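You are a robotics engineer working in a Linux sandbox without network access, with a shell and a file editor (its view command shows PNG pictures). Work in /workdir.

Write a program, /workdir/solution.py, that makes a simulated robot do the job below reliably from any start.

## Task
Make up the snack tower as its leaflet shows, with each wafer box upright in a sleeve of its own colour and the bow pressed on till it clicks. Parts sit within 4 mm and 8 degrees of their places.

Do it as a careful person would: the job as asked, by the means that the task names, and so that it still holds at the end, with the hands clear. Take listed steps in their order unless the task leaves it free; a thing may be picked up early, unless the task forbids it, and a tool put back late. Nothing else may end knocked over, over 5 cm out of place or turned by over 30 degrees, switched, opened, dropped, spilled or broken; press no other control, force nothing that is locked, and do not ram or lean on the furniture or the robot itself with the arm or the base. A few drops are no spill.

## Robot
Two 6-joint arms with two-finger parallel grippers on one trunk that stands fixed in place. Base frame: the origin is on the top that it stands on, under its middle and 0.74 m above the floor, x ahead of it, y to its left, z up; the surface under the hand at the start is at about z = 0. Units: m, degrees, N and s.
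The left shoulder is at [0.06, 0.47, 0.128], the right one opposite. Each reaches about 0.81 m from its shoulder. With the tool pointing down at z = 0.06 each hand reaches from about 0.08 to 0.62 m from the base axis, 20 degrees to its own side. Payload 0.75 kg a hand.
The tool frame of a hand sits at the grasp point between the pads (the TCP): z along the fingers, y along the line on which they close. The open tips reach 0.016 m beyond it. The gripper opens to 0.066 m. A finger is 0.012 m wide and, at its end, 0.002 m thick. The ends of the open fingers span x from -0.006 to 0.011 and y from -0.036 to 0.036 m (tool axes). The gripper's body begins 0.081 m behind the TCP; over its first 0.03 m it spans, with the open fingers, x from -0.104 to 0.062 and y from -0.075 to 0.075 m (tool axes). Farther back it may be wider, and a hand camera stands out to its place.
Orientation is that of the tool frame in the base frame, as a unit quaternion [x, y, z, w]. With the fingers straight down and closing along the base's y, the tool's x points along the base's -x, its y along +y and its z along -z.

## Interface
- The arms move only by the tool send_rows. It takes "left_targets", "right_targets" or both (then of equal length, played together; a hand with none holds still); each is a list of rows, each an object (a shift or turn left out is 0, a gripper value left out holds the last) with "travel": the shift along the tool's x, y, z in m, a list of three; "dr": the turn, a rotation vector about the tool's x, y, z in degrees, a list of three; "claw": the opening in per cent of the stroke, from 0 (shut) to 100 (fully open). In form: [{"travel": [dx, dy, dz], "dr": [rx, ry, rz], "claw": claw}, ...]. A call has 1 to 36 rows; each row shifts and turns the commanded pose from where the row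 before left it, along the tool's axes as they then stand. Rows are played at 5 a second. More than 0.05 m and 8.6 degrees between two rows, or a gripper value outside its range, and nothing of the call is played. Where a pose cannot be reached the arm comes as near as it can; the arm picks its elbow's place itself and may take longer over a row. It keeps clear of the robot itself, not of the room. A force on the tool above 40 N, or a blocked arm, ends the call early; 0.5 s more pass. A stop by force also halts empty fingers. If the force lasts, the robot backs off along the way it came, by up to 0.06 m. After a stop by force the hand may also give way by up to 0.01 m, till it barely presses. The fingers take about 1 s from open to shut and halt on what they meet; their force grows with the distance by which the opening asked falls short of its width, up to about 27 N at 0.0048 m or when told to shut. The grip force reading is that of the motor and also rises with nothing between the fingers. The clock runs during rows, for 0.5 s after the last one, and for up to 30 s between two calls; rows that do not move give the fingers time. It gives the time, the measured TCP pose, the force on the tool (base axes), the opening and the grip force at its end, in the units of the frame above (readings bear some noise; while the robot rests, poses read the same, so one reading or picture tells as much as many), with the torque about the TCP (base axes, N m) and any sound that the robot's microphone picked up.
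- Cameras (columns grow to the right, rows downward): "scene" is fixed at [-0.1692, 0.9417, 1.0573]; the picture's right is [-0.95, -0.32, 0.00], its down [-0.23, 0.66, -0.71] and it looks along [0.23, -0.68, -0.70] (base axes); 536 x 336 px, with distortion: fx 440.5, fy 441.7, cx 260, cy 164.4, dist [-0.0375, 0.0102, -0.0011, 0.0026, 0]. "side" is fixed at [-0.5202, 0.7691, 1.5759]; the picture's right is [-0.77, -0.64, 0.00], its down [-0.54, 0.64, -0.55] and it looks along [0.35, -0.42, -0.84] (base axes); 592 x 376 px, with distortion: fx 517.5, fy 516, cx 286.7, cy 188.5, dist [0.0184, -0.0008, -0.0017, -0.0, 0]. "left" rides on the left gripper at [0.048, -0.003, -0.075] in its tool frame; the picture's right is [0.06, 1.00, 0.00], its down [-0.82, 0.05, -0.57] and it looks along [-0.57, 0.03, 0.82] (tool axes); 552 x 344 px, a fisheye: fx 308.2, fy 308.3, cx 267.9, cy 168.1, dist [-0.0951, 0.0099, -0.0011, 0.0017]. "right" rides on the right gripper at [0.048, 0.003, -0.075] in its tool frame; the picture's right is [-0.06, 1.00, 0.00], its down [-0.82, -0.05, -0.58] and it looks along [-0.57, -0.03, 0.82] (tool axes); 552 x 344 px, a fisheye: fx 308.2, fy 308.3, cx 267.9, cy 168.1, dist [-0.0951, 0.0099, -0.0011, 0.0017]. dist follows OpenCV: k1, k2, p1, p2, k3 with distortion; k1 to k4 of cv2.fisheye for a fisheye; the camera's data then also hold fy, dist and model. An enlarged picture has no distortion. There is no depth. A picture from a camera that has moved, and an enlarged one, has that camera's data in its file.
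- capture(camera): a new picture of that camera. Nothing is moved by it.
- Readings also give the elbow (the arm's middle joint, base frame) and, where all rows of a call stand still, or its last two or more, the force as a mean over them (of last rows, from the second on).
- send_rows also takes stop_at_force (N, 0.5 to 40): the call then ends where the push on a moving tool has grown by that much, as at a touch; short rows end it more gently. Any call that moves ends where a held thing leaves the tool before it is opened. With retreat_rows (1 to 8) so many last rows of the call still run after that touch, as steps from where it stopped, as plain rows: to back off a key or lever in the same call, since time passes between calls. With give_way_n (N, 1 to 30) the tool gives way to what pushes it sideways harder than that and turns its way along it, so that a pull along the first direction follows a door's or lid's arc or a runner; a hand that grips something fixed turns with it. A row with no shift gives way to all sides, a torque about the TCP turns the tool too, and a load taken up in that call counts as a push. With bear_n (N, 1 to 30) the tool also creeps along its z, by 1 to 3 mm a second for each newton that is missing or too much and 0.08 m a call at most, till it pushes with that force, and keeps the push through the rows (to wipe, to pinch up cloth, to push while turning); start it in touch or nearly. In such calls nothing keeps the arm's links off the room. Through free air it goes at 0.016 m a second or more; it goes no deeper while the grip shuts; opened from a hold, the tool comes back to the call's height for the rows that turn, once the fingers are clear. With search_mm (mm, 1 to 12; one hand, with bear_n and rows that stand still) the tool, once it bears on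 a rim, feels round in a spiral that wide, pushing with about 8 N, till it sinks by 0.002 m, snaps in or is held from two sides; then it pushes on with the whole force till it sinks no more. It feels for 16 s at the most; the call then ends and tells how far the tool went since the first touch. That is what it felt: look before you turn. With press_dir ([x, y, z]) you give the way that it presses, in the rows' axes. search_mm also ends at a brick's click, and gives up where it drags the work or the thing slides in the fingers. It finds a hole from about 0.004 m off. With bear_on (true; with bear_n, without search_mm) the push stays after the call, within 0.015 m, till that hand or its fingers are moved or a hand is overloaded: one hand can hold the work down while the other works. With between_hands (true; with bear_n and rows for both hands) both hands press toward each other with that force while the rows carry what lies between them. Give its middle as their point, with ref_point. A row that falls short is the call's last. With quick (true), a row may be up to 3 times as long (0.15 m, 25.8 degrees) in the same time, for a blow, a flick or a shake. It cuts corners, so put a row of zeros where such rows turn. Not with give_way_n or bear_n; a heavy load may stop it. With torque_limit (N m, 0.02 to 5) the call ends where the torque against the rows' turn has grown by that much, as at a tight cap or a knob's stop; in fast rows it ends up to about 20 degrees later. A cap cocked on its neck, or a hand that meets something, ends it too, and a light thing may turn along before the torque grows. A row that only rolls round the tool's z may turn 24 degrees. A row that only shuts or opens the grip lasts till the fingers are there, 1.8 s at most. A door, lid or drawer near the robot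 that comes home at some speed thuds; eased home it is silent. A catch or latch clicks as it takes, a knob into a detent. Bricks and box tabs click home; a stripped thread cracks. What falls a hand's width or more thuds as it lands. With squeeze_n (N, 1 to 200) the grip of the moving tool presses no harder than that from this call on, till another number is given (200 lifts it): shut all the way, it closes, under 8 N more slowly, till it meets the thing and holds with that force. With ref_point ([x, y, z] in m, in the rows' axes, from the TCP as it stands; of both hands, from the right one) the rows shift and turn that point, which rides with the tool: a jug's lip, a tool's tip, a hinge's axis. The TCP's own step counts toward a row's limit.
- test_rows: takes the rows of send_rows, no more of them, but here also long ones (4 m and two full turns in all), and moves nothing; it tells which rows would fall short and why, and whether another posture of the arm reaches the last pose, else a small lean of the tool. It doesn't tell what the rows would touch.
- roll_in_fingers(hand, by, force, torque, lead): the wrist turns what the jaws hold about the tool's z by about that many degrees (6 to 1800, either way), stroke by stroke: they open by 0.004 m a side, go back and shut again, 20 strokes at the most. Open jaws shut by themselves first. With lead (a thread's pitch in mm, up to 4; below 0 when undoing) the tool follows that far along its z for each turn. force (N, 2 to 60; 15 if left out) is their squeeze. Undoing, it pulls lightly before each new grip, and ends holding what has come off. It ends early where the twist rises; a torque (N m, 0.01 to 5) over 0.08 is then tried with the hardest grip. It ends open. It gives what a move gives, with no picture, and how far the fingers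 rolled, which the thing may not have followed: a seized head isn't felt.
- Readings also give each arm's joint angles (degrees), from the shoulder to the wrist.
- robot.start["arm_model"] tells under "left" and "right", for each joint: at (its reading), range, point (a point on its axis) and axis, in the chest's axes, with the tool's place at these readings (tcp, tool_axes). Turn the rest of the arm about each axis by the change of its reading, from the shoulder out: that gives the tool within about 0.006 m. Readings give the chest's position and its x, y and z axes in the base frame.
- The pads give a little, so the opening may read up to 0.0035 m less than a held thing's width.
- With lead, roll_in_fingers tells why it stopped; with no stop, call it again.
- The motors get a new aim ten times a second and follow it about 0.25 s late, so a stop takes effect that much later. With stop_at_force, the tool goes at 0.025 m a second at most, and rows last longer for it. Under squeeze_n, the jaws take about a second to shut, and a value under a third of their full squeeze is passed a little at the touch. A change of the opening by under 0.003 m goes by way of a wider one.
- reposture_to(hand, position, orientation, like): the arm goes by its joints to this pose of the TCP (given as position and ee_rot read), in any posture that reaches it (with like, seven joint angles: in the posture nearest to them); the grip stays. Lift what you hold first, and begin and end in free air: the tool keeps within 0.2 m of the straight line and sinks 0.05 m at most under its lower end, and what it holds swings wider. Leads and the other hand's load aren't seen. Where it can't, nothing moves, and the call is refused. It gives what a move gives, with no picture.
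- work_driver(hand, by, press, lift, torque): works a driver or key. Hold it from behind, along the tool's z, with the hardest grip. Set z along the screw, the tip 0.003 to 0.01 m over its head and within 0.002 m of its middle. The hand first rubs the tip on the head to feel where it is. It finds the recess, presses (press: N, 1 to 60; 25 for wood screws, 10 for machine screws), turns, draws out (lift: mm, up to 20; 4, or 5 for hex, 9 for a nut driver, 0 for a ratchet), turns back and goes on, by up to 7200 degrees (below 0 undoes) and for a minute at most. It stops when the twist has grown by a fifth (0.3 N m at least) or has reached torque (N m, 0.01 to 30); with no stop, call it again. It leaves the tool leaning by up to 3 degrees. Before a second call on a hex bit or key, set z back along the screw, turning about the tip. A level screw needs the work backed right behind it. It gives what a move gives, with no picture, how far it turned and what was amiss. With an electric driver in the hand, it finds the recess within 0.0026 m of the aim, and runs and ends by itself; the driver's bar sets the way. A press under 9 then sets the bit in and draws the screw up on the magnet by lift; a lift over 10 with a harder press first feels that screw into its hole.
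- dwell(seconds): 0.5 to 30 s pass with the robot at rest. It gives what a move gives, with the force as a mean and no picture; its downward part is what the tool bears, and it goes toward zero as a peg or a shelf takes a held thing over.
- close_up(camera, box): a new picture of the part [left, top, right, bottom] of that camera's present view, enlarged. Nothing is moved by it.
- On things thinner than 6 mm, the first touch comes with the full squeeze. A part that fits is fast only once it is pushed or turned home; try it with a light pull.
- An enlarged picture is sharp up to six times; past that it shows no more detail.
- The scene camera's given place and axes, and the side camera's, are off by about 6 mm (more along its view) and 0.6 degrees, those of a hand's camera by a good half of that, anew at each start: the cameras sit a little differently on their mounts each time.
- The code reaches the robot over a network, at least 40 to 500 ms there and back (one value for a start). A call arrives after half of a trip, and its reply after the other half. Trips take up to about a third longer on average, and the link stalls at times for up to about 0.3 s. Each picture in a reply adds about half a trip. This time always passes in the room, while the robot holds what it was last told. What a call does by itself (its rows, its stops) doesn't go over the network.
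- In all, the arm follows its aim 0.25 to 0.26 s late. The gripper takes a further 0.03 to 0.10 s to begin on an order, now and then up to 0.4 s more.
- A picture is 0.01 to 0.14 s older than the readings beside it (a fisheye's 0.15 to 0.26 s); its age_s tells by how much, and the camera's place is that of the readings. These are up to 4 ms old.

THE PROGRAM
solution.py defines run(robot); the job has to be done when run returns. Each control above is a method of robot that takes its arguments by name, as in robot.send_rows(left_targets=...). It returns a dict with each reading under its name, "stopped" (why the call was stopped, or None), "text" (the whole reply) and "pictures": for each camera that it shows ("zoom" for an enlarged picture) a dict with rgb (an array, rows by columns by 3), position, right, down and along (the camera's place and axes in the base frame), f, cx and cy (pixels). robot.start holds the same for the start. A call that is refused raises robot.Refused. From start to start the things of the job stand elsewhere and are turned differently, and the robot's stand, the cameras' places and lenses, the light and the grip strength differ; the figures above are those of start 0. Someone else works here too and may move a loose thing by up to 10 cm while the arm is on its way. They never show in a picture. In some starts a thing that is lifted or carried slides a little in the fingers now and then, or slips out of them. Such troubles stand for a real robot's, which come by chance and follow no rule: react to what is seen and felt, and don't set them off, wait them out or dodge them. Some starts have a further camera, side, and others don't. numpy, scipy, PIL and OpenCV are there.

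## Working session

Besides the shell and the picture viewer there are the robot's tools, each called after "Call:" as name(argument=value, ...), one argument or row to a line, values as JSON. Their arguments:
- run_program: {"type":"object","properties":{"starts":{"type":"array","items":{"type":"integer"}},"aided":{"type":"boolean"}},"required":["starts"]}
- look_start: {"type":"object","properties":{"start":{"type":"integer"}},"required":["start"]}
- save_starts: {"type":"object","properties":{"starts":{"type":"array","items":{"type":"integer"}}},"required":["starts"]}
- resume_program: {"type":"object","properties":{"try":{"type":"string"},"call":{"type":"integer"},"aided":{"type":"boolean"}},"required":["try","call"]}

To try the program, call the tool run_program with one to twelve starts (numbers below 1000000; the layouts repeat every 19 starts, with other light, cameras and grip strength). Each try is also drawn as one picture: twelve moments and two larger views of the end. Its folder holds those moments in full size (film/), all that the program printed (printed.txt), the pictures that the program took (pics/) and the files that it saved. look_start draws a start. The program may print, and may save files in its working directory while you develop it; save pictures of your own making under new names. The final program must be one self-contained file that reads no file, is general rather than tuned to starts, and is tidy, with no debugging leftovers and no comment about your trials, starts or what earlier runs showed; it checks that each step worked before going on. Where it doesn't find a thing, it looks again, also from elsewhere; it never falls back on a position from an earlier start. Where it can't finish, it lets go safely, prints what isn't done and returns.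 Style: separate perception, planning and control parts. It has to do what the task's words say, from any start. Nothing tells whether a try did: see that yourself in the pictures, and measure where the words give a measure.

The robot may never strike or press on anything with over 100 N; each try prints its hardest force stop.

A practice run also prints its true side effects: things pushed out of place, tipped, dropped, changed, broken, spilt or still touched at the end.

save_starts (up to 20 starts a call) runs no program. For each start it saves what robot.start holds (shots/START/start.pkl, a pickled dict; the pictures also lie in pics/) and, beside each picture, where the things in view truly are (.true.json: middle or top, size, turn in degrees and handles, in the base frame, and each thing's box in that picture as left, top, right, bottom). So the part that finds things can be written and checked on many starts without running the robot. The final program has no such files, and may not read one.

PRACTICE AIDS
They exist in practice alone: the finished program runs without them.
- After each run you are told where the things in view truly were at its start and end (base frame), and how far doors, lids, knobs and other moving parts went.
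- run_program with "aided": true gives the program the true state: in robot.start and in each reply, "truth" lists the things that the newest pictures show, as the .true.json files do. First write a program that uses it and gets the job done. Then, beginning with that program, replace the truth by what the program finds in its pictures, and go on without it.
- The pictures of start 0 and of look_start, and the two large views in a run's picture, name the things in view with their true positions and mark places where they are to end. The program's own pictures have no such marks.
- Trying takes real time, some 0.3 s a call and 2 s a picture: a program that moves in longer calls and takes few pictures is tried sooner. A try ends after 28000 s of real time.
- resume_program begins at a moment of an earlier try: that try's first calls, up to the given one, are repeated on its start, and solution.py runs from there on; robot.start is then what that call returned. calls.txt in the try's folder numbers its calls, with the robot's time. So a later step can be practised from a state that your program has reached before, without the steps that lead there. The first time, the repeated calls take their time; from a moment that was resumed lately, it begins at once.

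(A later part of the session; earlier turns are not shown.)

```bash
cd /workdir; cat src/j_job.py
```

```text
# ======================================================================
# Control: the steps of the job
# ======================================================================

# Poses from which the left camera first looks over its half of the table: x, y, z, yaw and tilt. The right mirrors them.
FIRST_LOOKS = [(0.22, 0.17, 0.28, -75, 5), (0.14, 0.14, 0.3, 150, 15), (0.38, 0.14, 0.3, 60, 15), (0.08, 0.2, 0.3, 30, 15),
               (0.08, 0.26, 0.3, 0, 30), (0.14, 0.38, 0.3, -90, 0), (0.44, 0.38, 0.3, -90, 15), (0.44, 0.38, 0.3, 150, 30)]
# Views of the tower base for calibration: elevation, azimuth off the shoulder's direction, and roll.
CALIBRATION = [(70, 0, 80), (62, -55, 0), (55, 0, 0), (62, 55, 0), (70, 0, -80), (76, 0, -150)]
SQUEEZE = {GREEN_BOX: 12, ORANGE_BOX: 12, TUBE: 18, TIER: 20, BOW: 15}
# The successive tries at a seat: a sideways shift in mm, and whether the other camera looks on from the side.
TRIES = [(0, 0, False)] * 3 + [(0, 0, True), (1.2, 0, False), (-1.2, 0, False), (0, 1.2, False), (0, -1.2, False),
                               (0, 0, True), (0, 0, False)]
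# How many troubles in a row end the job, and how much costlier a grip counts after one.
PATIENCE, DISTRUST = 5, 0.6
JUST_GRIPPED = np.r_[0.003, 0.0007, 0.003, np.radians([0.7, 1.5, 0.7])]
CARRIED = np.r_[0.002, 0.0002, 0.004, np.radians([0.2, 1, 0.2])]


class Load:
    """A part in the fingers: its shape in the tool's axes as planned, and how it has shifted from there."""

    def __init__(self, move, tool):
        self.kind, self.origin, self.planned = move.thing.shape, move.start, move.grip
        self.shape = self.kind.moved(inverse(move.grip.tool))
        step = step_between(np.eye(4), inverse(tool) @ move.start @ move.grip.tool)
        self.slip, self.set_downs = nudged(np.eye(4), step * [1, 0, 1, 0, 1, 0]), 0

    @property
    def swung(self):
        return norm(rot_log(self.slip[:3, :3])) > 8 * DEG

    @property
    def grip(self):
        return replace(self.planned, tool=self.planned.tool @ inverse(self.slip))

    @property
    def points(self):
        return apply(self.slip, np.concatenate([self.shape.corners, self.shape.points]))

    @property
    def foot(self):
        return apply(inverse(self.grip.tool), UP * self.kind.bottom)

    def thing(self, tool):
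        return Thing(self.kind, tool @ inverse(self.grip.tool))


def holds(arm, grip):
    return -0.006 < arm.opening - grip.width < 0.004


class Job:
    def __init__(self, robot):
        self.world = World()
        sounds = set()
        self.arms = {side: Arm(robot, side, sounds) for side in SIDES}
        self.parked, self.random = set(), np.random.default_rng(0)
        self.look_due, self.checked = True, False
        self.unsure, self.leads = self.world.unsure, np.empty((0, 3))

    # ---- Moving about

    def other(self, arm):
        return next(other for other in self.arms.values() if other is not arm)

    def room(self, arm):
        other = self.other(arm)
        carried = other.load.thing(other.tool).solids if other.load else []
        return Room(solids_of(self.world.things) + self.unsure + other.solids + carried)

    def gets_to(self, arm, goal):
        """Takes the arm to a tool pose if there is a free way; a hand that is down among things first rises."""
        room, load = self.room(arm), arm.load.points if arm.load else None
        self.parked.discard(arm.side)
        if room.clearance(arm.side, arm.joints, arm.opening, load) < -0.002 and arm.tool[2, 3] < 0.24:
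            arm.rise(0.04)
        path = route(arm.side, arm.joints, goal, room, arm.opening, load)
        if path:
            arm.follow(path)
        return bool(path)

    def go(self, arm, goal):
        if not self.gets_to(arm, goal):
            raise Trouble(f"the {arm.side} arm finds no free way")

    def park(self, arm):
        if arm.side not in self.parked:
            self.go(arm, resting_place(arm.side))
            self.parked.add(arm.side)

    def clear_hands(self):
        """Sets down what is still held, and brings both hands open to their resting places."""
        for arm in sorted(self.arms.values(), key=lambda arm: arm.load is not None):
            if arm.load and holds(arm, arm.load.grip):
                self.set_aside(arm)
            arm.load = None
            self.park(arm)
            arm.synchronise(arm.read)
            arm.set_fingers(STROKE)

    def shots_from(self, arm, poses):
        """A shot from each of the poses that the arm can get to."""
        shots = []
        for T in poses:
            q = joints_for(arm.side, T)
            if within_limits(q) and self.room(arm).clearance(arm.side, q, arm.opening) > 0.015 and self.gets_to(arm, T):
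                shots.append(arm.shoot())
        return shots

    def views_of(self, arm, groups, distances, elevations):
        """Moves the arm's camera round some groups of points, and yields a view from each of up to four places."""
        arm.set_fingers(STROKE)
        eyes = []
        for _ in range(4):
            poses = viewpoints(arm.eye, arm.joints, groups, self.room(arm), distances, elevations, eyes)
            if not any(self.gets_to(arm, T) for T in itertools.islice(poses, 0, 30, 3)):
                raise Trouble(f"the {arm.side} camera finds no place to look from")
            eyes.append(apply(arm.tool, arm.eye.mount[:3, 3]))
            yield arm.look()

    # ---- Looking over the table

    def look_over_table(self):
        """Finds the tower and the loose parts; where some are missing, it looks once more from other places."""
        self.clear_hands()
        self.unsure = self.world.unsure
        try:
            views = self.survey() if self.world.board else self.first_survey()
            self.world.take_stock(views)
            self.leads = self.world.leads(views)
            if any(map(self.world.missing, GRIPS)):
                views = views[::2] + self.survey()
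                self.world.take_stock(views)
                self.leads = self.world.leads(views)
        finally:
            self.unsure = [] if self.world.board else self.world.unsure

    def first_survey(self):
        """Calibrates both arms on the tower base, and gives views of the whole table."""
        near, wide = {}, {}
        for side, arm in self.arms.items():
            mirror, wander = SIDES[side], self.random.normal(size=5) * [0.01, 0.01, 0, 4, 2]
            first, *rest = [pose([x, y * mirror, z], pointing_down(yaw * mirror * DEG, tilt * DEG))
                            for x, y, z, yaw, tilt in FIRST_LOOKS + wander]
            self.go(arm, first)
            near[side] = [arm.shoot()]
            arm.eye.gains = white_balance([near[side][0].picture])
            target = search_base(arm.eye.view(near[side][0]))[:3, 3] + UP * 0.03
            facing = heading(target - shoulder(side))
            near[side] += self.shots_from(arm, [
                sighting_pose(arm.eye.mount, target, 0.29, elevation, facing + azimuth * mirror, roll * mirror)
                for elevation, azimuth, roll in np.radians(CALIBRATION)])
            wide[side] = self.shots_from(arm, rest)
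            self.park(arm)
        base = calibrate({side: arm.eye for side, arm in self.arms.items()}, near)
        views = [arm.eye.view(shot) for side, arm in self.arms.items() for shot in near[side][::2] + wide[side]]
        self.world.base.pose = peg_turn(base, nearest_views(views, base[:3, 3] + UP * POST_TOP))
        return views

    def survey(self):
        """Views that cover the table anew, above all the tower and the places where parts are or may be."""
        table = grid(np.arange(-0.1, 0.61, 0.04), np.arange(-0.52, 0.53, 0.04), [0.02])
        marked = np.array([*self.leads, *(thing.middle for thing in self.world.tower + self.world.loose)])
        points, need = np.concatenate([table, marked]), np.r_[np.ones(len(table)), np.full(len(marked), 12.0)]
        need[len(table):len(table) + len(self.leads)] = 60
        views = []
        for side, arm in self.arms.items():
            own = need * np.where(points[:, 1] * SIDES[side] > -0.1, 1, 0.1)
            views.append(arm.look())
            for _ in range(8):
                T, shown = outlook(arm.eye, arm.joints, points, own, self.room(arm), self.random)
                views += map(arm.eye.view, self.shots_from(arm, [] if T is None else [T]))
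                own, need = own * (1 - 0.6 * shown), need * (1 - 0.4 * shown)
            self.park(arm)
        return views

    def inspect(self, thing):
        """Looks at a lying part from close by, for its exact pose and for which end is up."""
        arm = min(self.arms.values(), key=lambda arm: norm(thing.middle - shoulder(arm.side)))
        self.park(self.other(arm))
        top = apply(thing.pose, thing.shape.points)
        views, balance = [], 0.0
        for view in self.views_of(arm, [top[top[:, 2] > thing.middle[2]] + UP * 0.012], (0.17, 0.21, 0.25), (50, 65)):
            views.append(view)
            if len(views) > 1:
                seen = confirm(thing, views, self.world.things)
                if seen is None:
                    raise Trouble(f"the {thing.shape.name} does not show where it was")
                thing.pose = self.world.grounded(seen).pose
                balance = 1.0 if thing.shape is BOW else print_balance(seen, views)
                if abs(balance) > 0.25:
                    break
        thing.pose, thing.inspected = thing.pose @ pose(R=rot_x(np.pi * (balance < 0))), True

    # ---- Taking and putting down

    def reach_for(self, arm, move):
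        """Checks from above that the thing is still there, and brings the fingers to it. False if it needs a new plan."""
        thing, grip = move.thing, move.grip
        self.park(self.other(arm))
        if arm.opening > grip.opening:
            arm.set_fingers(grip.opening)
        self.go(arm, raised(arm.side, move.start @ grip.tool, (move.start @ grip.tool)[2, 3] + 0.05))
        if arm.opening < grip.opening - 0.002:
            arm.set_fingers(grip.opening)
        seen = confirm(replace(thing, pose=move.start), [arm.look()], [t for t in self.world.things if t is not thing])
        if seen is None:
            raise Trouble(f"the {thing.shape.name} does not show where it was")
        change = step_between(move.start, seen.pose)
        thing.pose, move.start = self.world.grounded(seen).pose, seen.pose
        if norm(change[:3]) > 0.01 or norm(change[3:]) > 15 * DEG:
            return False
        goal = seen.pose @ grip.tool
        arm.settle(shifted(goal, UP * 0.028), PAD, 0.002)
        if arm.lower(goal[2, 3], 0.012) > 0.006:
            arm.rise(0.04)
            raise Hindrance(f"the fingers were held up above the {thing.shape.name}")
        arm.settle(goal, PAD, 0.0015, tries=2)
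        return True

    def push(self, arm, move):
        shift = (move.goal - move.start)[:3, 3] * [1, 1, 0]
        arm.follow(straight(arm.side, arm.tool, shifted(arm.tool, shift + 0.01 * unit(shift)), 0.005), free=False)
        arm.rise(0.045)
        move.thing.pose, move.thing.inspected = move.goal, False

    def take(self, arm, move):
        thing, grip = move.thing, move.grip
        arm.set_fingers(0, squeeze_n=SQUEEZE[thing.shape])
        if not holds(arm, grip):
            self.let_go(arm, grip)
            raise Trouble(f"the fingers did not close on the {thing.shape.name}")
        self.world.loose.remove(thing)
        arm.load = Load(move, arm.tool)
        arm.rise(0.03)
        self.gauge(arm, arm.look(), JUST_GRIPPED)

    def let_go(self, arm, grip):
        arm.load = None
        arm.set_fingers(max(grip.release, arm.opening + 0.008))
        arm.rise(0.045)

    def gauge(self, arm, view, spread=CARRIED):
        """Measures with the arm's own camera how the part sits in its fingers."""
        load, inward = arm.load, inverse(view.tool)
        if not holds(arm, load.grip):
            raise Trouble(f"the {load.kind.name} slipped out of the fingers")
        around_it = [solid.moved(inward) for solid in solids_of(self.world.things)]
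        fit = find_held(load.shape, load.slip, [view.moved(inward)], around_it, spread)
        if fit.quality > 0.3:
            load.slip = fit.pose
        elif match(load.shape, load.slip, [view.moved(inward)]) < 0.2:
            raise Trouble(f"the {load.kind.name} does not show in the fingers")

    def setting_pose(self, arm, place):
        """The tool pose that sets the held part at a place; it makes up for a slip as far as there is room."""
        planned, room = place @ arm.load.planned.tool, self.room(arm)
        poses = (nudged(planned, share * step_between(planned, place @ arm.load.grip.tool)) for share in (1, 0.7, 0.4))
        return next((T for T in poses if room.admits(arm.side, T, arm.opening)), planned)

    def put_down(self, arm, place, careful=True):
        """Sets the held part on the ground at a pose."""
        load, ground = arm.load, apply(place, arm.load.kind.corners)[:, 2].min()

        def hovering(height):
            tool = self.setting_pose(arm, place)
            return shifted(tool, UP * (height + max(0, ground - apply(tool, load.points)[:, 2].min())))

        self.go(arm, hovering(0.025))
        if careful:
            self.gauge(arm, arm.look())
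        arm.settle(hovering(0.012), tolerance=0.002)
        arm.lower(self.setting_pose(arm, place)[2, 3], 0.004, beyond=0.002 if careful else 0.008)
        self.let_go(arm, load.grip)
        self.world.loose.append(Thing(load.kind, place, inspected=True))

    def set_aside(self, arm):
        """Puts a part that could not be fitted back where it was; each further try is at another free spot."""
        load, world = arm.load, self.world
        places = places_to_set_down(arm.side, load.thing(arm.tool), load.grip, load.origin, world.things, world.ground)
        load.set_downs += 1
        self.put_down(arm, [load.origin, *itertools.islice(places, load.set_downs)][-1], careful=False)

    # ---- Fitting a part to the tower

    def sight(self, arm, seat, from_side=False):
        """Measures the held part and its host: with the arm's own camera where that shows both."""
        view = arm.look()
        held = arm.load.thing(arm.tool)
        seen = seat.shape not in (TIER, BOW) and self.world.follow_host(seat.host, view, held.solids)
        self.gauge(arm, view)
        if from_side or arm.load.swung or not seen:
            self.sight_from_side(arm, seat)

    def sight_from_side(self, arm, seat):
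        """Measures the held part against its host with the other arm's camera, from two sides."""
        load, host, views, inward = arm.load, seat.host, [], inverse(arm.tool)
        held, foot = load.thing(arm.tool), load.foot
        points = apply(held.pose, held.shape.corners)
        groups = [points[points[:, 2] < points[:, 2].min() + 0.026], apply(host.pose, host.shape.points[::2])]
        for view in self.views_of(self.other(arm), groups, (0.17, 0.21, 0.25, 0.29), (18, 28, 38)):
            seen = self.world.sight_host(host, view, held.solids + arm.solids)
            if seen is not None:
                views.append(view.moved(inward @ host.pose @ inverse(seen)))
            if len(views) == 2:
                break
        around_it = [solid.moved(inward) for solid in solids_of(self.world.tower)]
        fit = find_held(load.shape, load.slip, views, around_it, doubt(0.003, 2))
        if fit.quality < 0.3:
            raise Trouble(f"the {host.shape.name} and the {load.kind.name} do not show from the side")
        load.slip = fit.pose
        miss = load.foot - foot
        load.slip = shifted(load.slip, -miss)
        self.world.shift_tower(host, shifted(host.pose, -arm.tool[:3, :3] @ miss))

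    def insert(self, arm, seat, local):
        """Lowers the held part into its seat; a part that is held up is lifted, measured again and tried anew."""
        load, height = arm.load, seat.depth + HOVER

        def seating():
            return seat.host.pose @ local @ load.grip.tool

        if seat.shape not in (TIER, BOW):
            self.go(arm, raised(arm.side, seating(), self.world.tower_top + 0.015 + load.foot[2]))
            self.sight(arm, seat)
        self.go(arm, shifted(seating(), UP * (height + 0.004)))
        for x, y, from_side in TRIES:
            self.sight(arm, seat, from_side)
            tool, before = shifted(seating(), [x / 1000, y / 1000, 0]), arm.tool
            if load.swung and not self.room(arm).admits(arm.side, tool, arm.opening):
                raise Trouble(f"the {seat.shape.name} has swung too far in the fingers")
            arm.settle(shifted(tool, UP * height), load.foot)
            if norm((apply(before, load.foot) - apply(tool, load.foot))[:2]) > 0.007:
                continue
            left = arm.lower(tool[2, 3], 0.004, beyond=0.002)
            if seat.shape is BOW:
                if arm.clicked or (left < 0.0075 and self.press(arm, tool[2, 3])):
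                    return
            elif left < 0.006:
                self.gauge(arm, arm.look())
                if arm.tool[2, 3] - seating()[2, 3] < 0.006:
                    return
            arm.rise(seating()[2, 3] + height + 0.002 - arm.tool[2, 3])
        raise Trouble(f"the {seat.shape.name} does not go into its place")

    def press(self, arm, height):
        """Presses the held part down ever harder, and tells whether it clicked."""
        arm.lower(height, 0.003, beyond=0.018, lag=0.018)
        arm.relax()
        return arm.clicked

    def check_seated(self, arm, seat, local):
        view, world = arm.look(), self.world
        if seat.shape is not TIER:
            world.follow_host(seat.host, view, seat.shape.at(seat.pose))
        fit = fit_edges(shape_edges(seat.shape, solids_of(world.tower)), seat.host.pose @ local, [view], doubt(0.003, 3))
        if fit.quality < 0.3 or not world.accept(seat, fit.pose):
            raise Trouble(f"the {seat.shape.name} does not sit in its place")

    def fit(self, arm, move, seat):
        local = inverse(seat.host.pose) @ move.goal
        self.insert(arm, seat, local)
        seat.filled = seat.shape is BOW
        self.let_go(arm, move.grip)
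        self.park(self.other(arm))
        if not seat.filled:
            self.check_seated(arm, seat, local)

    def carry_out(self, move, seat):
        arm = self.arms[move.side]
        if not self.reach_for(arm, move):
            return
        if not move.grip.width:
            self.push(arm, move)
            return
        self.take(arm, move)
        if seat:
            self.fit(arm, move, seat)
        else:
            self.put_down(arm, move.goal)

    # ---- Deciding what to do next

    def next_move(self, seats):
        """The next move toward filling these seats, and the seat if that move ends in one."""
        world = self.world
        parts = [thing for thing in world.loose if any(seat.shape is thing.shape for seat in seats)]
        places = {shape: [seat.pose for seat in seats if seat.shape is shape] for shape in GRIPS}
        rises = seats[0].rises
        for least in (0.0, -0.003):
            moves = [plan_fitting([thing], places[thing.shape], rises, world.things, least) for thing in parts]
            if any(moves):
                move = min(filter(None, moves), key=lambda move: move.cost)
                return move, min(seats, key=lambda seat: norm((seat.pose - move.goal)[:3, 3]))
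            for thing in parts:
                if thing.lying and not thing.inspected:
                    self.inspect(thing)
                move = plan_standing(thing, places[thing.shape], rises, world.things, world.ground, least)
                if thing.lying and not move:
                    move = (plan_laying(thing, world.things, world.ground, least)
                            or plan_pushing(thing, world.things, world.ground, least))
                if move:
                    return move, None
        raise Trouble(f"no way is found to bring a {seats[0].shape.name} to its place")

    def check_tower(self):
        """Looks at the finished tower from both sides."""
        groups, views = [np.concatenate([apply(thing.pose, thing.shape.corners[::4]) for thing in self.world.tower])], []
        for arm in self.arms.values():
            views += itertools.islice(self.views_of(arm, groups, (0.3, 0.35), (35, 50)), 2)
            self.park(arm)
        self.world.review_tower(views)

    def step(self):
        """Does the next thing: a look over the table if that is due, else a move, else the last check."""
        if self.look_due:
            self.look_over_table()
            self.look_due = False
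        elif self.world.open_seats:
            move, seat = self.next_move(self.world.open_seats)
            try:
                self.carry_out(move, seat)
            except Trouble:
                move.grip.cost += DISTRUST
                raise
        else:
            self.clear_hands()
            self.checked = True
            self.check_tower()
            if self.world.open_seats:
                raise Trouble(f"a {self.world.open_seats[0].shape.name} has left its place")

    def work(self):
        """Works through the leaflet's steps, and looks over the table anew when one goes wrong."""
        troubles, steps, most = 0, 0, 0
        while troubles < PATIENCE and steps < 6 * PATIENCE and (self.world.open_seats or not self.checked):
            try:
                self.step()
            except (Trouble, ValueError) as trouble:
                print(f"Trying again: {trouble}.")
                troubles, self.look_due = troubles + 1, troubles > 1 or not isinstance(trouble, Hindrance)
            steps += 1
            if len(self.world.placed) > most:
                troubles, steps, most = 0, 0, len(self.world.placed)

    def leave(self):
        """Ends with empty hands; one that finds no way lets its part down where it is, and rises."""
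        with suppress(Trouble):
            return self.clear_hands()
        for arm in self.arms.values():
            with suppress(Trouble):
                if arm.load:
                    arm.lower(arm.tool[2, 3] - apply(arm.tool, arm.load.points)[:, 2].min(), 0.004)
                    self.let_go(arm, arm.load.grip)
                arm.rise(max(0.0, 0.3 - arm.tool[2, 3]))


def run(robot):
    job = Job(robot)
    job.work()
    job.leave()
    left_over = [seat.shape.name for seat in job.world.seats if not seat.filled]
    print("Not in place: " + ", ".join(left_over) + "." if left_over else "The tower is made up.")
```

```bash
cd /workdir; cat src/a_geometry.py src/b_kit.py src/c_robot.py
```

```text
import copy
import itertools
from contextlib import suppress
from dataclasses import dataclass, replace
from functools import cached_property

import cv2
import numpy as np
from scipy import ndimage
from scipy.optimize import least_squares
from scipy.sparse.csgraph import dijkstra
from scipy.spatial.distance import cdist
from scipy.spatial.transform import Rotation

# ======================================================================
# Geometry helpers
# ======================================================================

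DEG = np.pi / 180
UP = np.array([0.0, 0.0, 1.0])


def rot_x(a):
    c, s = np.cos(a), np.sin(a)
    return np.array([[1, 0, 0], [0, c, -s], [0, s, c]])


def rot_y(a):
    c, s = np.cos(a), np.sin(a)
    return np.array([[c, 0, s], [0, 1, 0], [-s, 0, c]])


def rot_z(a):
    c, s = np.cos(a), np.sin(a)
    return np.array([[c, -s, 0], [s, c, 0], [0, 0, 1]])


def rot_exp(vector):
    return cv2.Rodrigues(np.array(vector, float))[0]


def rot_log(R):
    return Rotation.from_matrix(R).as_rotvec()


def pose(p=(0, 0, 0), R=None):
    T = np.eye(4)
    T[:3, 3] = p
    if R is not None:
        T[:3, :3] = R
    return T


def inverse(T):
    return pose(-T[:3, :3].T @ T[:3, 3], T[:3, :3].T)


def apply(T, points):
    return np.asarray(points) @ T[:3, :3].T + T[:3, 3]


def nudged(T, step):
    """T shifted by step[:3] and turned about its own origin by step[3:], in the outer axes."""
    return pose(T[:3, 3] + step[:3], rot_exp(step[3:]) @ T[:3, :3])


def shifted(T, shift):
    return pose(T[:3, 3] + shift, T[:3, :3])


def levelled(T):
    return pose(T[:3, 3], rot_z(heading(T[:, 0])))


def step_between(A, B):
    return np.r_[B[:3, 3] - A[:3, 3], rot_log(B[:3, :3] @ A[:3, :3].T)]


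def unit(v):
    v = np.asarray(v, float)
    return v / (np.linalg.norm(v, axis=-1, keepdims=True) + 1e-12)


def norm(v):
    return float(np.linalg.norm(v))


def heading(v):
    return float(np.arctan2(v[1], v[0]))


def wrapped(angle, period=2 * np.pi):
    return (angle + period / 2) % period - period / 2


def grid(*axes):
    return np.stack(np.meshgrid(*axes, indexing="ij"), -1).reshape(-1, len(axes))


def spread_over(half, spacing):
    """Middles of equal cells that cover -half to half."""
    count = max(2, round(2 * half / spacing))
    return half * ((2 * np.arange(count) + 1) / count - 1)


def joined(pieces):
    return [np.concatenate(column) for column in zip(*pieces)]


def densified(polygon, count):
    return np.concatenate([np.linspace(a, b, count, endpoint=False) for a, b in zip(polygon, np.roll(polygon, -1, 0))])


def segment(a, b):
    """Sample points along a straight line, with its direction at each."""
    a, b = np.array(a, float), np.array(b, float)
    count = int(np.clip(norm(b - a) / 0.004, 1, 16))
    return a + np.outer((np.arange(count) + 0.5) / count, b - a), np.tile(unit(b - a), (count, 1))


def circle(radius, height):
    """Sample points along a level circle, with its direction at each."""
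    a = np.linspace(0, 2 * np.pi, int(np.clip(radius / 0.0007, 12, 72)), endpoint=False)
    return np.c_[radius * np.cos(a), radius * np.sin(a), 0 * a + height], np.c_[-np.sin(a), np.cos(a), 0 * a]


# ======================================================================
# Models: the parts of the kit
# ======================================================================

GREEN, ORANGE, PURPLE, RED, PINK, GOLD, WOOD, BLACK, GREY, ANY = range(10)


@dataclass
class Solid:
    """A block or a cylinder of one colour; with a wall it is an open sleeve or ring."""

    colour: int
    frame: np.ndarray
    half: np.ndarray
    round: bool = False
    wall: float = 0.0

    def moved(self, T):
        return replace(self, frame=T @ self.frame)

    @property
    def corners(self):
        """Points round the lower and then round the upper face."""
        a = np.linspace(0, 2 * np.pi, max(16, int(self.half[0] / 0.0015)), endpoint=False)
        ring = np.c_[np.cos(a), np.sin(a)] if self.round else [(1, 1), (-1, 1), (-1, -1), (1, -1)]
        return apply(self.frame, [(x, y, z) for z in (-1, 1) for x, y in ring] * self.half)

    def hit(self, eye, rays):
        """How far each ray runs before it meets the solid (inf where it misses)."""
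        origin, rays = apply(inverse(self.frame), eye), rays @ self.frame[:3, :3] + 1e-12
        middle, spread = -origin[2] / rays[:, 2], self.half[2] / np.abs(rays[:, 2])
        enter, leave = self._crossing(origin, rays, self.half)
        enter, leave = np.maximum(enter, middle - spread), np.minimum(leave, middle + spread)
        if self.wall:
            hole_enter, hole_leave = self._crossing(origin, rays, self.half - self.wall)
            enter = np.where((hole_enter < enter) & (enter < hole_leave), hole_leave, enter)
        return np.where((0 < enter) & (enter < leave), enter, np.inf)

    def _crossing(self, origin, rays, half):
        if self.round:
            a, b = (rays[:, :2] ** 2).sum(1), rays[:, :2] @ origin[:2]
            square = b * b - a * (origin[:2] @ origin[:2] - half[0] ** 2)
            root = np.sign(square) * np.sqrt(np.abs(square))
            return (-b - root) / a, (-b + root) / a
        middle, spread = -origin[:2] / rays[:, :2], half[:2] / np.abs(rays[:, :2])
        return (middle - spread).max(1), (middle + spread).min(1)

    def distance(self, points):
        """Signed distance of points from the solid, its hole taken as filled."""
        local = np.abs(apply(inverse(self.frame), points))
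        if self.round:
            local = np.stack([np.hypot(local[..., 0], local[..., 1]), 0 * local[..., 1], local[..., 2]], -1)
        excess = local - self.half * [1, 1e3 if self.round else 1, 1]
        return np.linalg.norm(np.maximum(excess, 0), axis=-1) + np.minimum(excess.max(-1), 0)

    def edges(self, eye):
        """Points along the edges and the outline as seen from the eye, with the edges' directions."""
        x, y, z = self.half
        levels = [(0, z), (0, -z)] + ([(self.wall, z)] if self.wall else [])
        if self.round:
            origin = apply(inverse(self.frame), eye)
            turn = np.arccos(min(0.9, x / (np.hypot(*origin[:2]) + 1e-9)))
            uprights = [(x * np.cos(a), x * np.sin(a)) for a in heading(origin) + np.array([-turn, turn])]
            pieces = [circle(x - inset, level) for inset, level in levels]
        else:
            signs = np.array([(1, 1), (-1, 1), (-1, -1), (1, -1), (1, 1)])
            uprights = signs[:4] * (x, y)
            pieces = [segment([*a * (x - inset, y - inset), level], [*b * (x - inset, y - inset), level])
                      for inset, level in levels for a, b in zip(signs, signs[1:])]
        pieces += [segment([*at, -z], [*at, z]) for at in uprights]
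        points, directions = joined(pieces)
        return apply(self.frame, points), directions @ self.frame[:3, :3].T

    def patches(self):
        """Points spread over the outer faces, each with its outward normal scaled by its area."""
        spacing = min(0.025, np.sqrt(np.prod(np.sort(self.half)[1:])) / 2.6)
        ticks = [spread_over(h, spacing) for h in self.half]
        pieces = []
        for axis, sign in itertools.product([2] if self.round else range(3), (-1, 1)):
            face = grid(*[[sign * self.half[i]] if i == axis else ticks[i] for i in range(3)])
            area = 4 * self.half.prod() / self.half[axis] / len(face)
            if self.round:
                face = face[np.hypot(face[:, 0], face[:, 1]) < self.half[0]]
            if axis < 2 or not self.wall:
                pieces.append((face, np.tile(sign * area * np.eye(3)[axis], (len(face), 1))))
        if self.round:
            angle, height = grid(np.arange(12) * 30 * DEG, ticks[2]).T
            outward = np.c_[np.cos(angle), np.sin(angle), 0 * angle]
            area = 4 * np.pi * self.half[0] * self.half[2] / len(angle)
            pieces.append((outward * self.half[0] + np.outer(height, UP), outward * area))
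        points, normals = joined(pieces)
        return apply(self.frame, points), normals @ self.frame[:3, :3].T


def block(colour, size, bottom, top, at=(0, 0), yaw=0.0, wall=0.0):
    half = np.array([*size, top - bottom]) / 2
    return Solid(colour, pose([*at, (bottom + top) / 2], rot_z(yaw)), half, False, wall)


def cylinder(colour, diameter, bottom, top, at=(0, 0), wall=0.0):
    return replace(block(colour, (diameter, diameter), bottom, top, at, wall=wall), round=True)


def cast(solids, eye, rays):
    """Distance and colour of what each ray meets first."""
    distances = np.array([solid.hit(eye, rays) for solid in solids])
    colours = np.array([solid.colour for solid in solids])[distances.argmin(0)]
    nearest = distances.min(0)
    return nearest, np.where(np.isfinite(nearest), colours, ANY)


class Shape:
    """A rigid body made of solids.

    marks are the solids whose colour gives it away, rests the orientations in which it can lie on the table,
    and period the turn about its own z after which it looks the same (0 for a round thing).
    """

    def __init__(self, name, solids, marks=None, rests=(), period=2 * np.pi):
        self.name, self.solids, self.period = name, solids, period
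        self.rests, self.colour = [np.eye(3), *rests], solids[0].colour
        self.corners = np.concatenate([solid.corners for solid in solids])
        self.bottom, self.top = self.corners[:, 2].min(), self.corners[:, 2].max()
        patches = [(*s.patches(), s.colour) for s in marks or solids]
        self.points, self.normals, self.colours = joined([(p, n, np.full(len(p), c)) for p, n, c in patches])

    def at(self, T):
        return [solid.moved(T) for solid in self.solids]

    def moved(self, T):
        """The same body, described in other axes."""
        other = copy.copy(self)
        other.solids, other.corners = self.at(T), apply(T, self.corners)
        other.points, other.normals = apply(T, self.points), self.normals @ T[:3, :3].T
        return other

    def resting(self, R, xy, ground):
        """The pose with the orientation R whose lowest point touches the ground."""
        return pose([*xy, ground - (self.corners @ R[2]).min()], R)


def around(radius, angle):
    return radius * np.cos(angle), radius * np.sin(angle)


BOARD_TOP = 0.009
DISC, SLEEVE_TOP, POST_TOP = 0.008, 0.0337, 0.1103
SLEEVES = [block((ORANGE, GREEN)[k % 2], (0.0235, 0.0518), DISC, SLEEVE_TOP, around(0.0644, a), a, 0.0027)
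           for k, a in enumerate((30 + 60 * np.arange(6)) * DEG)]
POST = cylinder(PINK, 0.054, DISC, POST_TOP)
BASE = Shape("tower base", [cylinder(GOLD, 0.196, 0, DISC), POST, *SLEEVES], [POST, *SLEEVES])
PEG = Shape("peg", [block(WOOD, (0.0196, 0.0196), POST_TOP, 0.121), block(WOOD, (0.013, 0.013), 0.121, 0.127)])

TRAY, RING_TOP, KNOB_TOP, PIN_TOP = 0.005, 0.026, 0.063, 0.073
RINGS = [cylinder(PINK, 0.0299, TRAY, RING_TOP, around(0.047, a), 0.0023) for a in (45 + 90 * np.arange(4)) * DEG]
KNOB = block(PINK, (0.0278, 0.0278), TRAY, KNOB_TOP)
TIER = Shape("upper tier", [KNOB, *RINGS, cylinder(GOLD, 0.156, 0, TRAY), cylinder(WOOD, 0.007, KNOB_TOP, PIN_TOP)],
             [KNOB, *RINGS], period=90 * DEG)

GREEN_BOX, ORANGE_BOX = (Shape(f"{name} box", [block(colour, (0.016, 0.044), -0.0475, 0.0475)], None,
                               [rot_y(90 * DEG), rot_x(90 * DEG)], np.pi)
                         for name, colour in (("green", GREEN), ("orange", ORANGE)))
TUBE = Shape("tube", [cylinder(PURPLE, 0.022, -0.038, 0.038)], None, [rot_y(90 * DEG)], 0)
STEM = cylinder(RED, 0.0215, 0, 0.025)
BOW = Shape("bow", [cylinder(RED, 0.038, 0.025, 0.037), cylinder(RED, 0.029, 0.037, 0.046), STEM], None, [rot_y(70 * DEG)], 0)

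PLANK = block(WOOD, (0.3, 0.64), 0, BOARD_TOP)
HOLDERS = ([block(WOOD, (0.029, 0.057), BOARD_TOP, 0.021, at, wall=0.005) for at in grid([-0.089, 0, 0.089], [0.19, 0.275])]
           + [cylinder(WOOD, 0.035, BOARD_TOP, 0.021, (-0.109 + 0.032 * (k % 2), -0.152 - 0.047 * k), 0.005)
              for k in range(4)])
BOARD = Shape("board", [PLANK, *HOLDERS], [PLANK])

CARD = pose(R=rot_y(-62 * DEG))
DRAWINGS = [solid.moved(CARD) for solid in (cylinder(GOLD, 0.104, 0, 0.0005, (0.068, -0.124)),
                                            block(ORANGE, (0.04, 0.03), 0, 0.0005, (0.046, 0.044)),
                                            block(GREEN, (0.04, 0.02), 0, 0.0005, (0.045, 0.011)))]
LEAFLET = Shape("leaflet", [block(ANY, (0.3, 0.42), -0.17, 0, (0.15, 0)).moved(CARD), DRAWINGS[0]], DRAWINGS)


# ======================================================================
# Models: the robot
# ======================================================================

SIDES = {"left": 1, "right": -1}
UPPER_ARM, FOREARM, HAND = np.hypot(0.3, 0.06), 0.3, 0.2
ELBOW_BEND = np.arctan2(0.06, 0.3)
LOWEST = np.radians([-165, -98, 30, -165, 14, -165])
HIGHEST = np.radians([165, 66, 170, 165, 120, 165])
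STROKE = 0.066

# Outline of one finger as its hand's camera sees it, from the inner base round the tip (y from the pad).
FINGER_OUTLINE = np.array([[-22.65, 6.15, -45], [-0.6, 0.1, 16], [9.7, 0.15, 16], [17.35, 19.95, -25],
                           [25, 30, -42], [22, 34, -62], [-20, 34, -66], [-24, 6, -62]]) / 1000


def shoulder(side):
    return np.array([0.06, 0.47 * SIDES[side], 0.128])


def arm_points(side, q):
    """Elbow, wrist and tool orientation at the joint angles q."""
    turned = rot_z(q[0])
    forearm = turned @ rot_y(q[1] + q[2])
    elbow = shoulder(side) + turned @ rot_y(q[1] + ELBOW_BEND)[:, 2] * UPPER_ARM
    return elbow, elbow + forearm[:, 2] * FOREARM, forearm @ rot_z(q[3]) @ rot_y(q[4]) @ rot_z(q[5])


def tool_pose(side, q):
    _, wrist, R = arm_points(side, q)
    return pose(wrist + R[:, 2] * HAND, R)


def joints_for(side, T):
    """Joint angles for a tool pose, elbow up; a pose out of reach gives the stretched arm."""
    wrist = T[:3, 3] - T[:3, 2] * HAND - shoulder(side)
    bend = np.arccos(np.clip((wrist @ wrist - UPPER_ARM ** 2 - FOREARM ** 2) / (2 * UPPER_ARM * FOREARM), -1, 1))
    lean = (np.arctan2(np.hypot(*wrist[:2]), wrist[2])
            - np.arctan2(FOREARM * np.sin(bend), UPPER_ARM + FOREARM * np.cos(bend)))
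    M = (rot_z(heading(wrist)) @ rot_y(lean + bend)).T @ T[:3, :3]
    return np.array([heading(wrist), lean - ELBOW_BEND, bend + ELBOW_BEND, np.arctan2(M[1, 2], M[0, 2]),
                     np.arccos(np.clip(M[2, 2], -1, 1)), np.arctan2(M[2, 1], -M[2, 0])])


def within_limits(q):
    return bool(np.all((LOWEST < q) & (q < HIGHEST)))


def pointing_down(yaw=0.0, tilt=0.0):
    """Fingers down and the camera looking along yaw; a negative tilt swings the fingertips that way."""
    return rot_z(yaw) @ np.diag([-1.0, 1.0, -1.0]) @ rot_y(tilt)


def finger_outlines(opening):
    return [(FINGER_OUTLINE + [0, opening / 2, 0]) * [1, sign, 1] for sign in (1, -1)]


def finger_points(opening):
    """Points on the outside of both fingers."""
    z = np.array([16, 10, 3, -5, -14, -24, -35, -45, -60])
    far, near = np.maximum(-0.6 - 0.361 * (16 - z), -24), 9.7 + 0.186 * (16 - z)
    thickness = np.interp(-z, [-16, 3, 25, 45], [2, 12, 20, 30])
    one = np.concatenate([np.c_[far + u * (near - far), v * thickness, z] for u, v in grid([0, 0.5, 1], [0, 1])]) / 1000
    return np.concatenate([(one + [0, opening / 2, 0]) * [1, sign, 1] for sign in (1, -1)])


def spanning(x, y, z):
    """A black block from its extents in millimetres."""
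    low, high = np.array([x, y, z]).T / 1000
    return Solid(BLACK, pose((low + high) / 2), (high - low) / 2)


def lattice(solid, spacing):
    """Points all over the surface of a block."""
    points = grid(*[np.linspace(-1, 1, int(2 * half / spacing) + 2) for half in solid.half])
    return apply(solid.frame, points[np.abs(points).max(1) == 1] * solid.half)


HAND_BLOCKS = [spanning((-20, 18), (-75, 75), (-88, -64)), spanning((-39, 62), (-23, 23), (-92, -69)),
               spanning((-113, -39), (-23, 23), (-134, -92)), spanning((-39, 25), (-35, 35), (-230, -90))]
HAND_POINTS = np.concatenate([lattice(solid, 0.028) for solid in HAND_BLOCKS])
ROBOT_STAND = [cylinder(BLACK, 0.108, 0, 0.07), cylinder(BLACK, 0.05, 0, 0.8)] + [
    cylinder(BLACK, diameter, 0, height, shoulder(side)[:2])
    for side in SIDES for diameter, height in ((0.2, 0.015), (0.12, 0.16))]
# The space round an arm's foot that the robot will not let its hand enter: the radius every 15 degrees, and the height.
FOOT_RADII, FOOT_HEIGHT = np.array([111, 116, 122, 119, 114, 105, 114, 120, 123]) / 1000, 0.09


def foot_gap(side, points):
    """The room between some points and that space; since nothing solid is there, an overlap counts for less."""
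    x, y, z = (points - shoulder(side) * [1, 1, 0]).T
    radii = np.interp(np.abs(np.arctan2(y, x)) / (15 * DEG), np.arange(len(FOOT_RADII)), FOOT_RADII)
    gap = np.maximum(np.hypot(x, y) - radii, z - FOOT_HEIGHT).min()
    return max(gap, 0.4 * gap)


def arm_solids(side, q, opening):
    """The hand, the fingers and the forearm as obstacles."""
    fingers = [spanning((-12, 16), sorted([sign * 500 * opening, sign * (500 * opening + 16)]), (-64, 16)) for sign in (1, -1)]
    elbow, wrist, _ = arm_points(side, q)
    forearm = cylinder(BLACK, 0.08, 0, FOREARM).moved(pose(elbow, rot_z(q[0]) @ rot_y(q[1] + q[2])))
    return [solid.moved(tool_pose(side, q)) for solid in HAND_BLOCKS + fingers] + [forearm]
```

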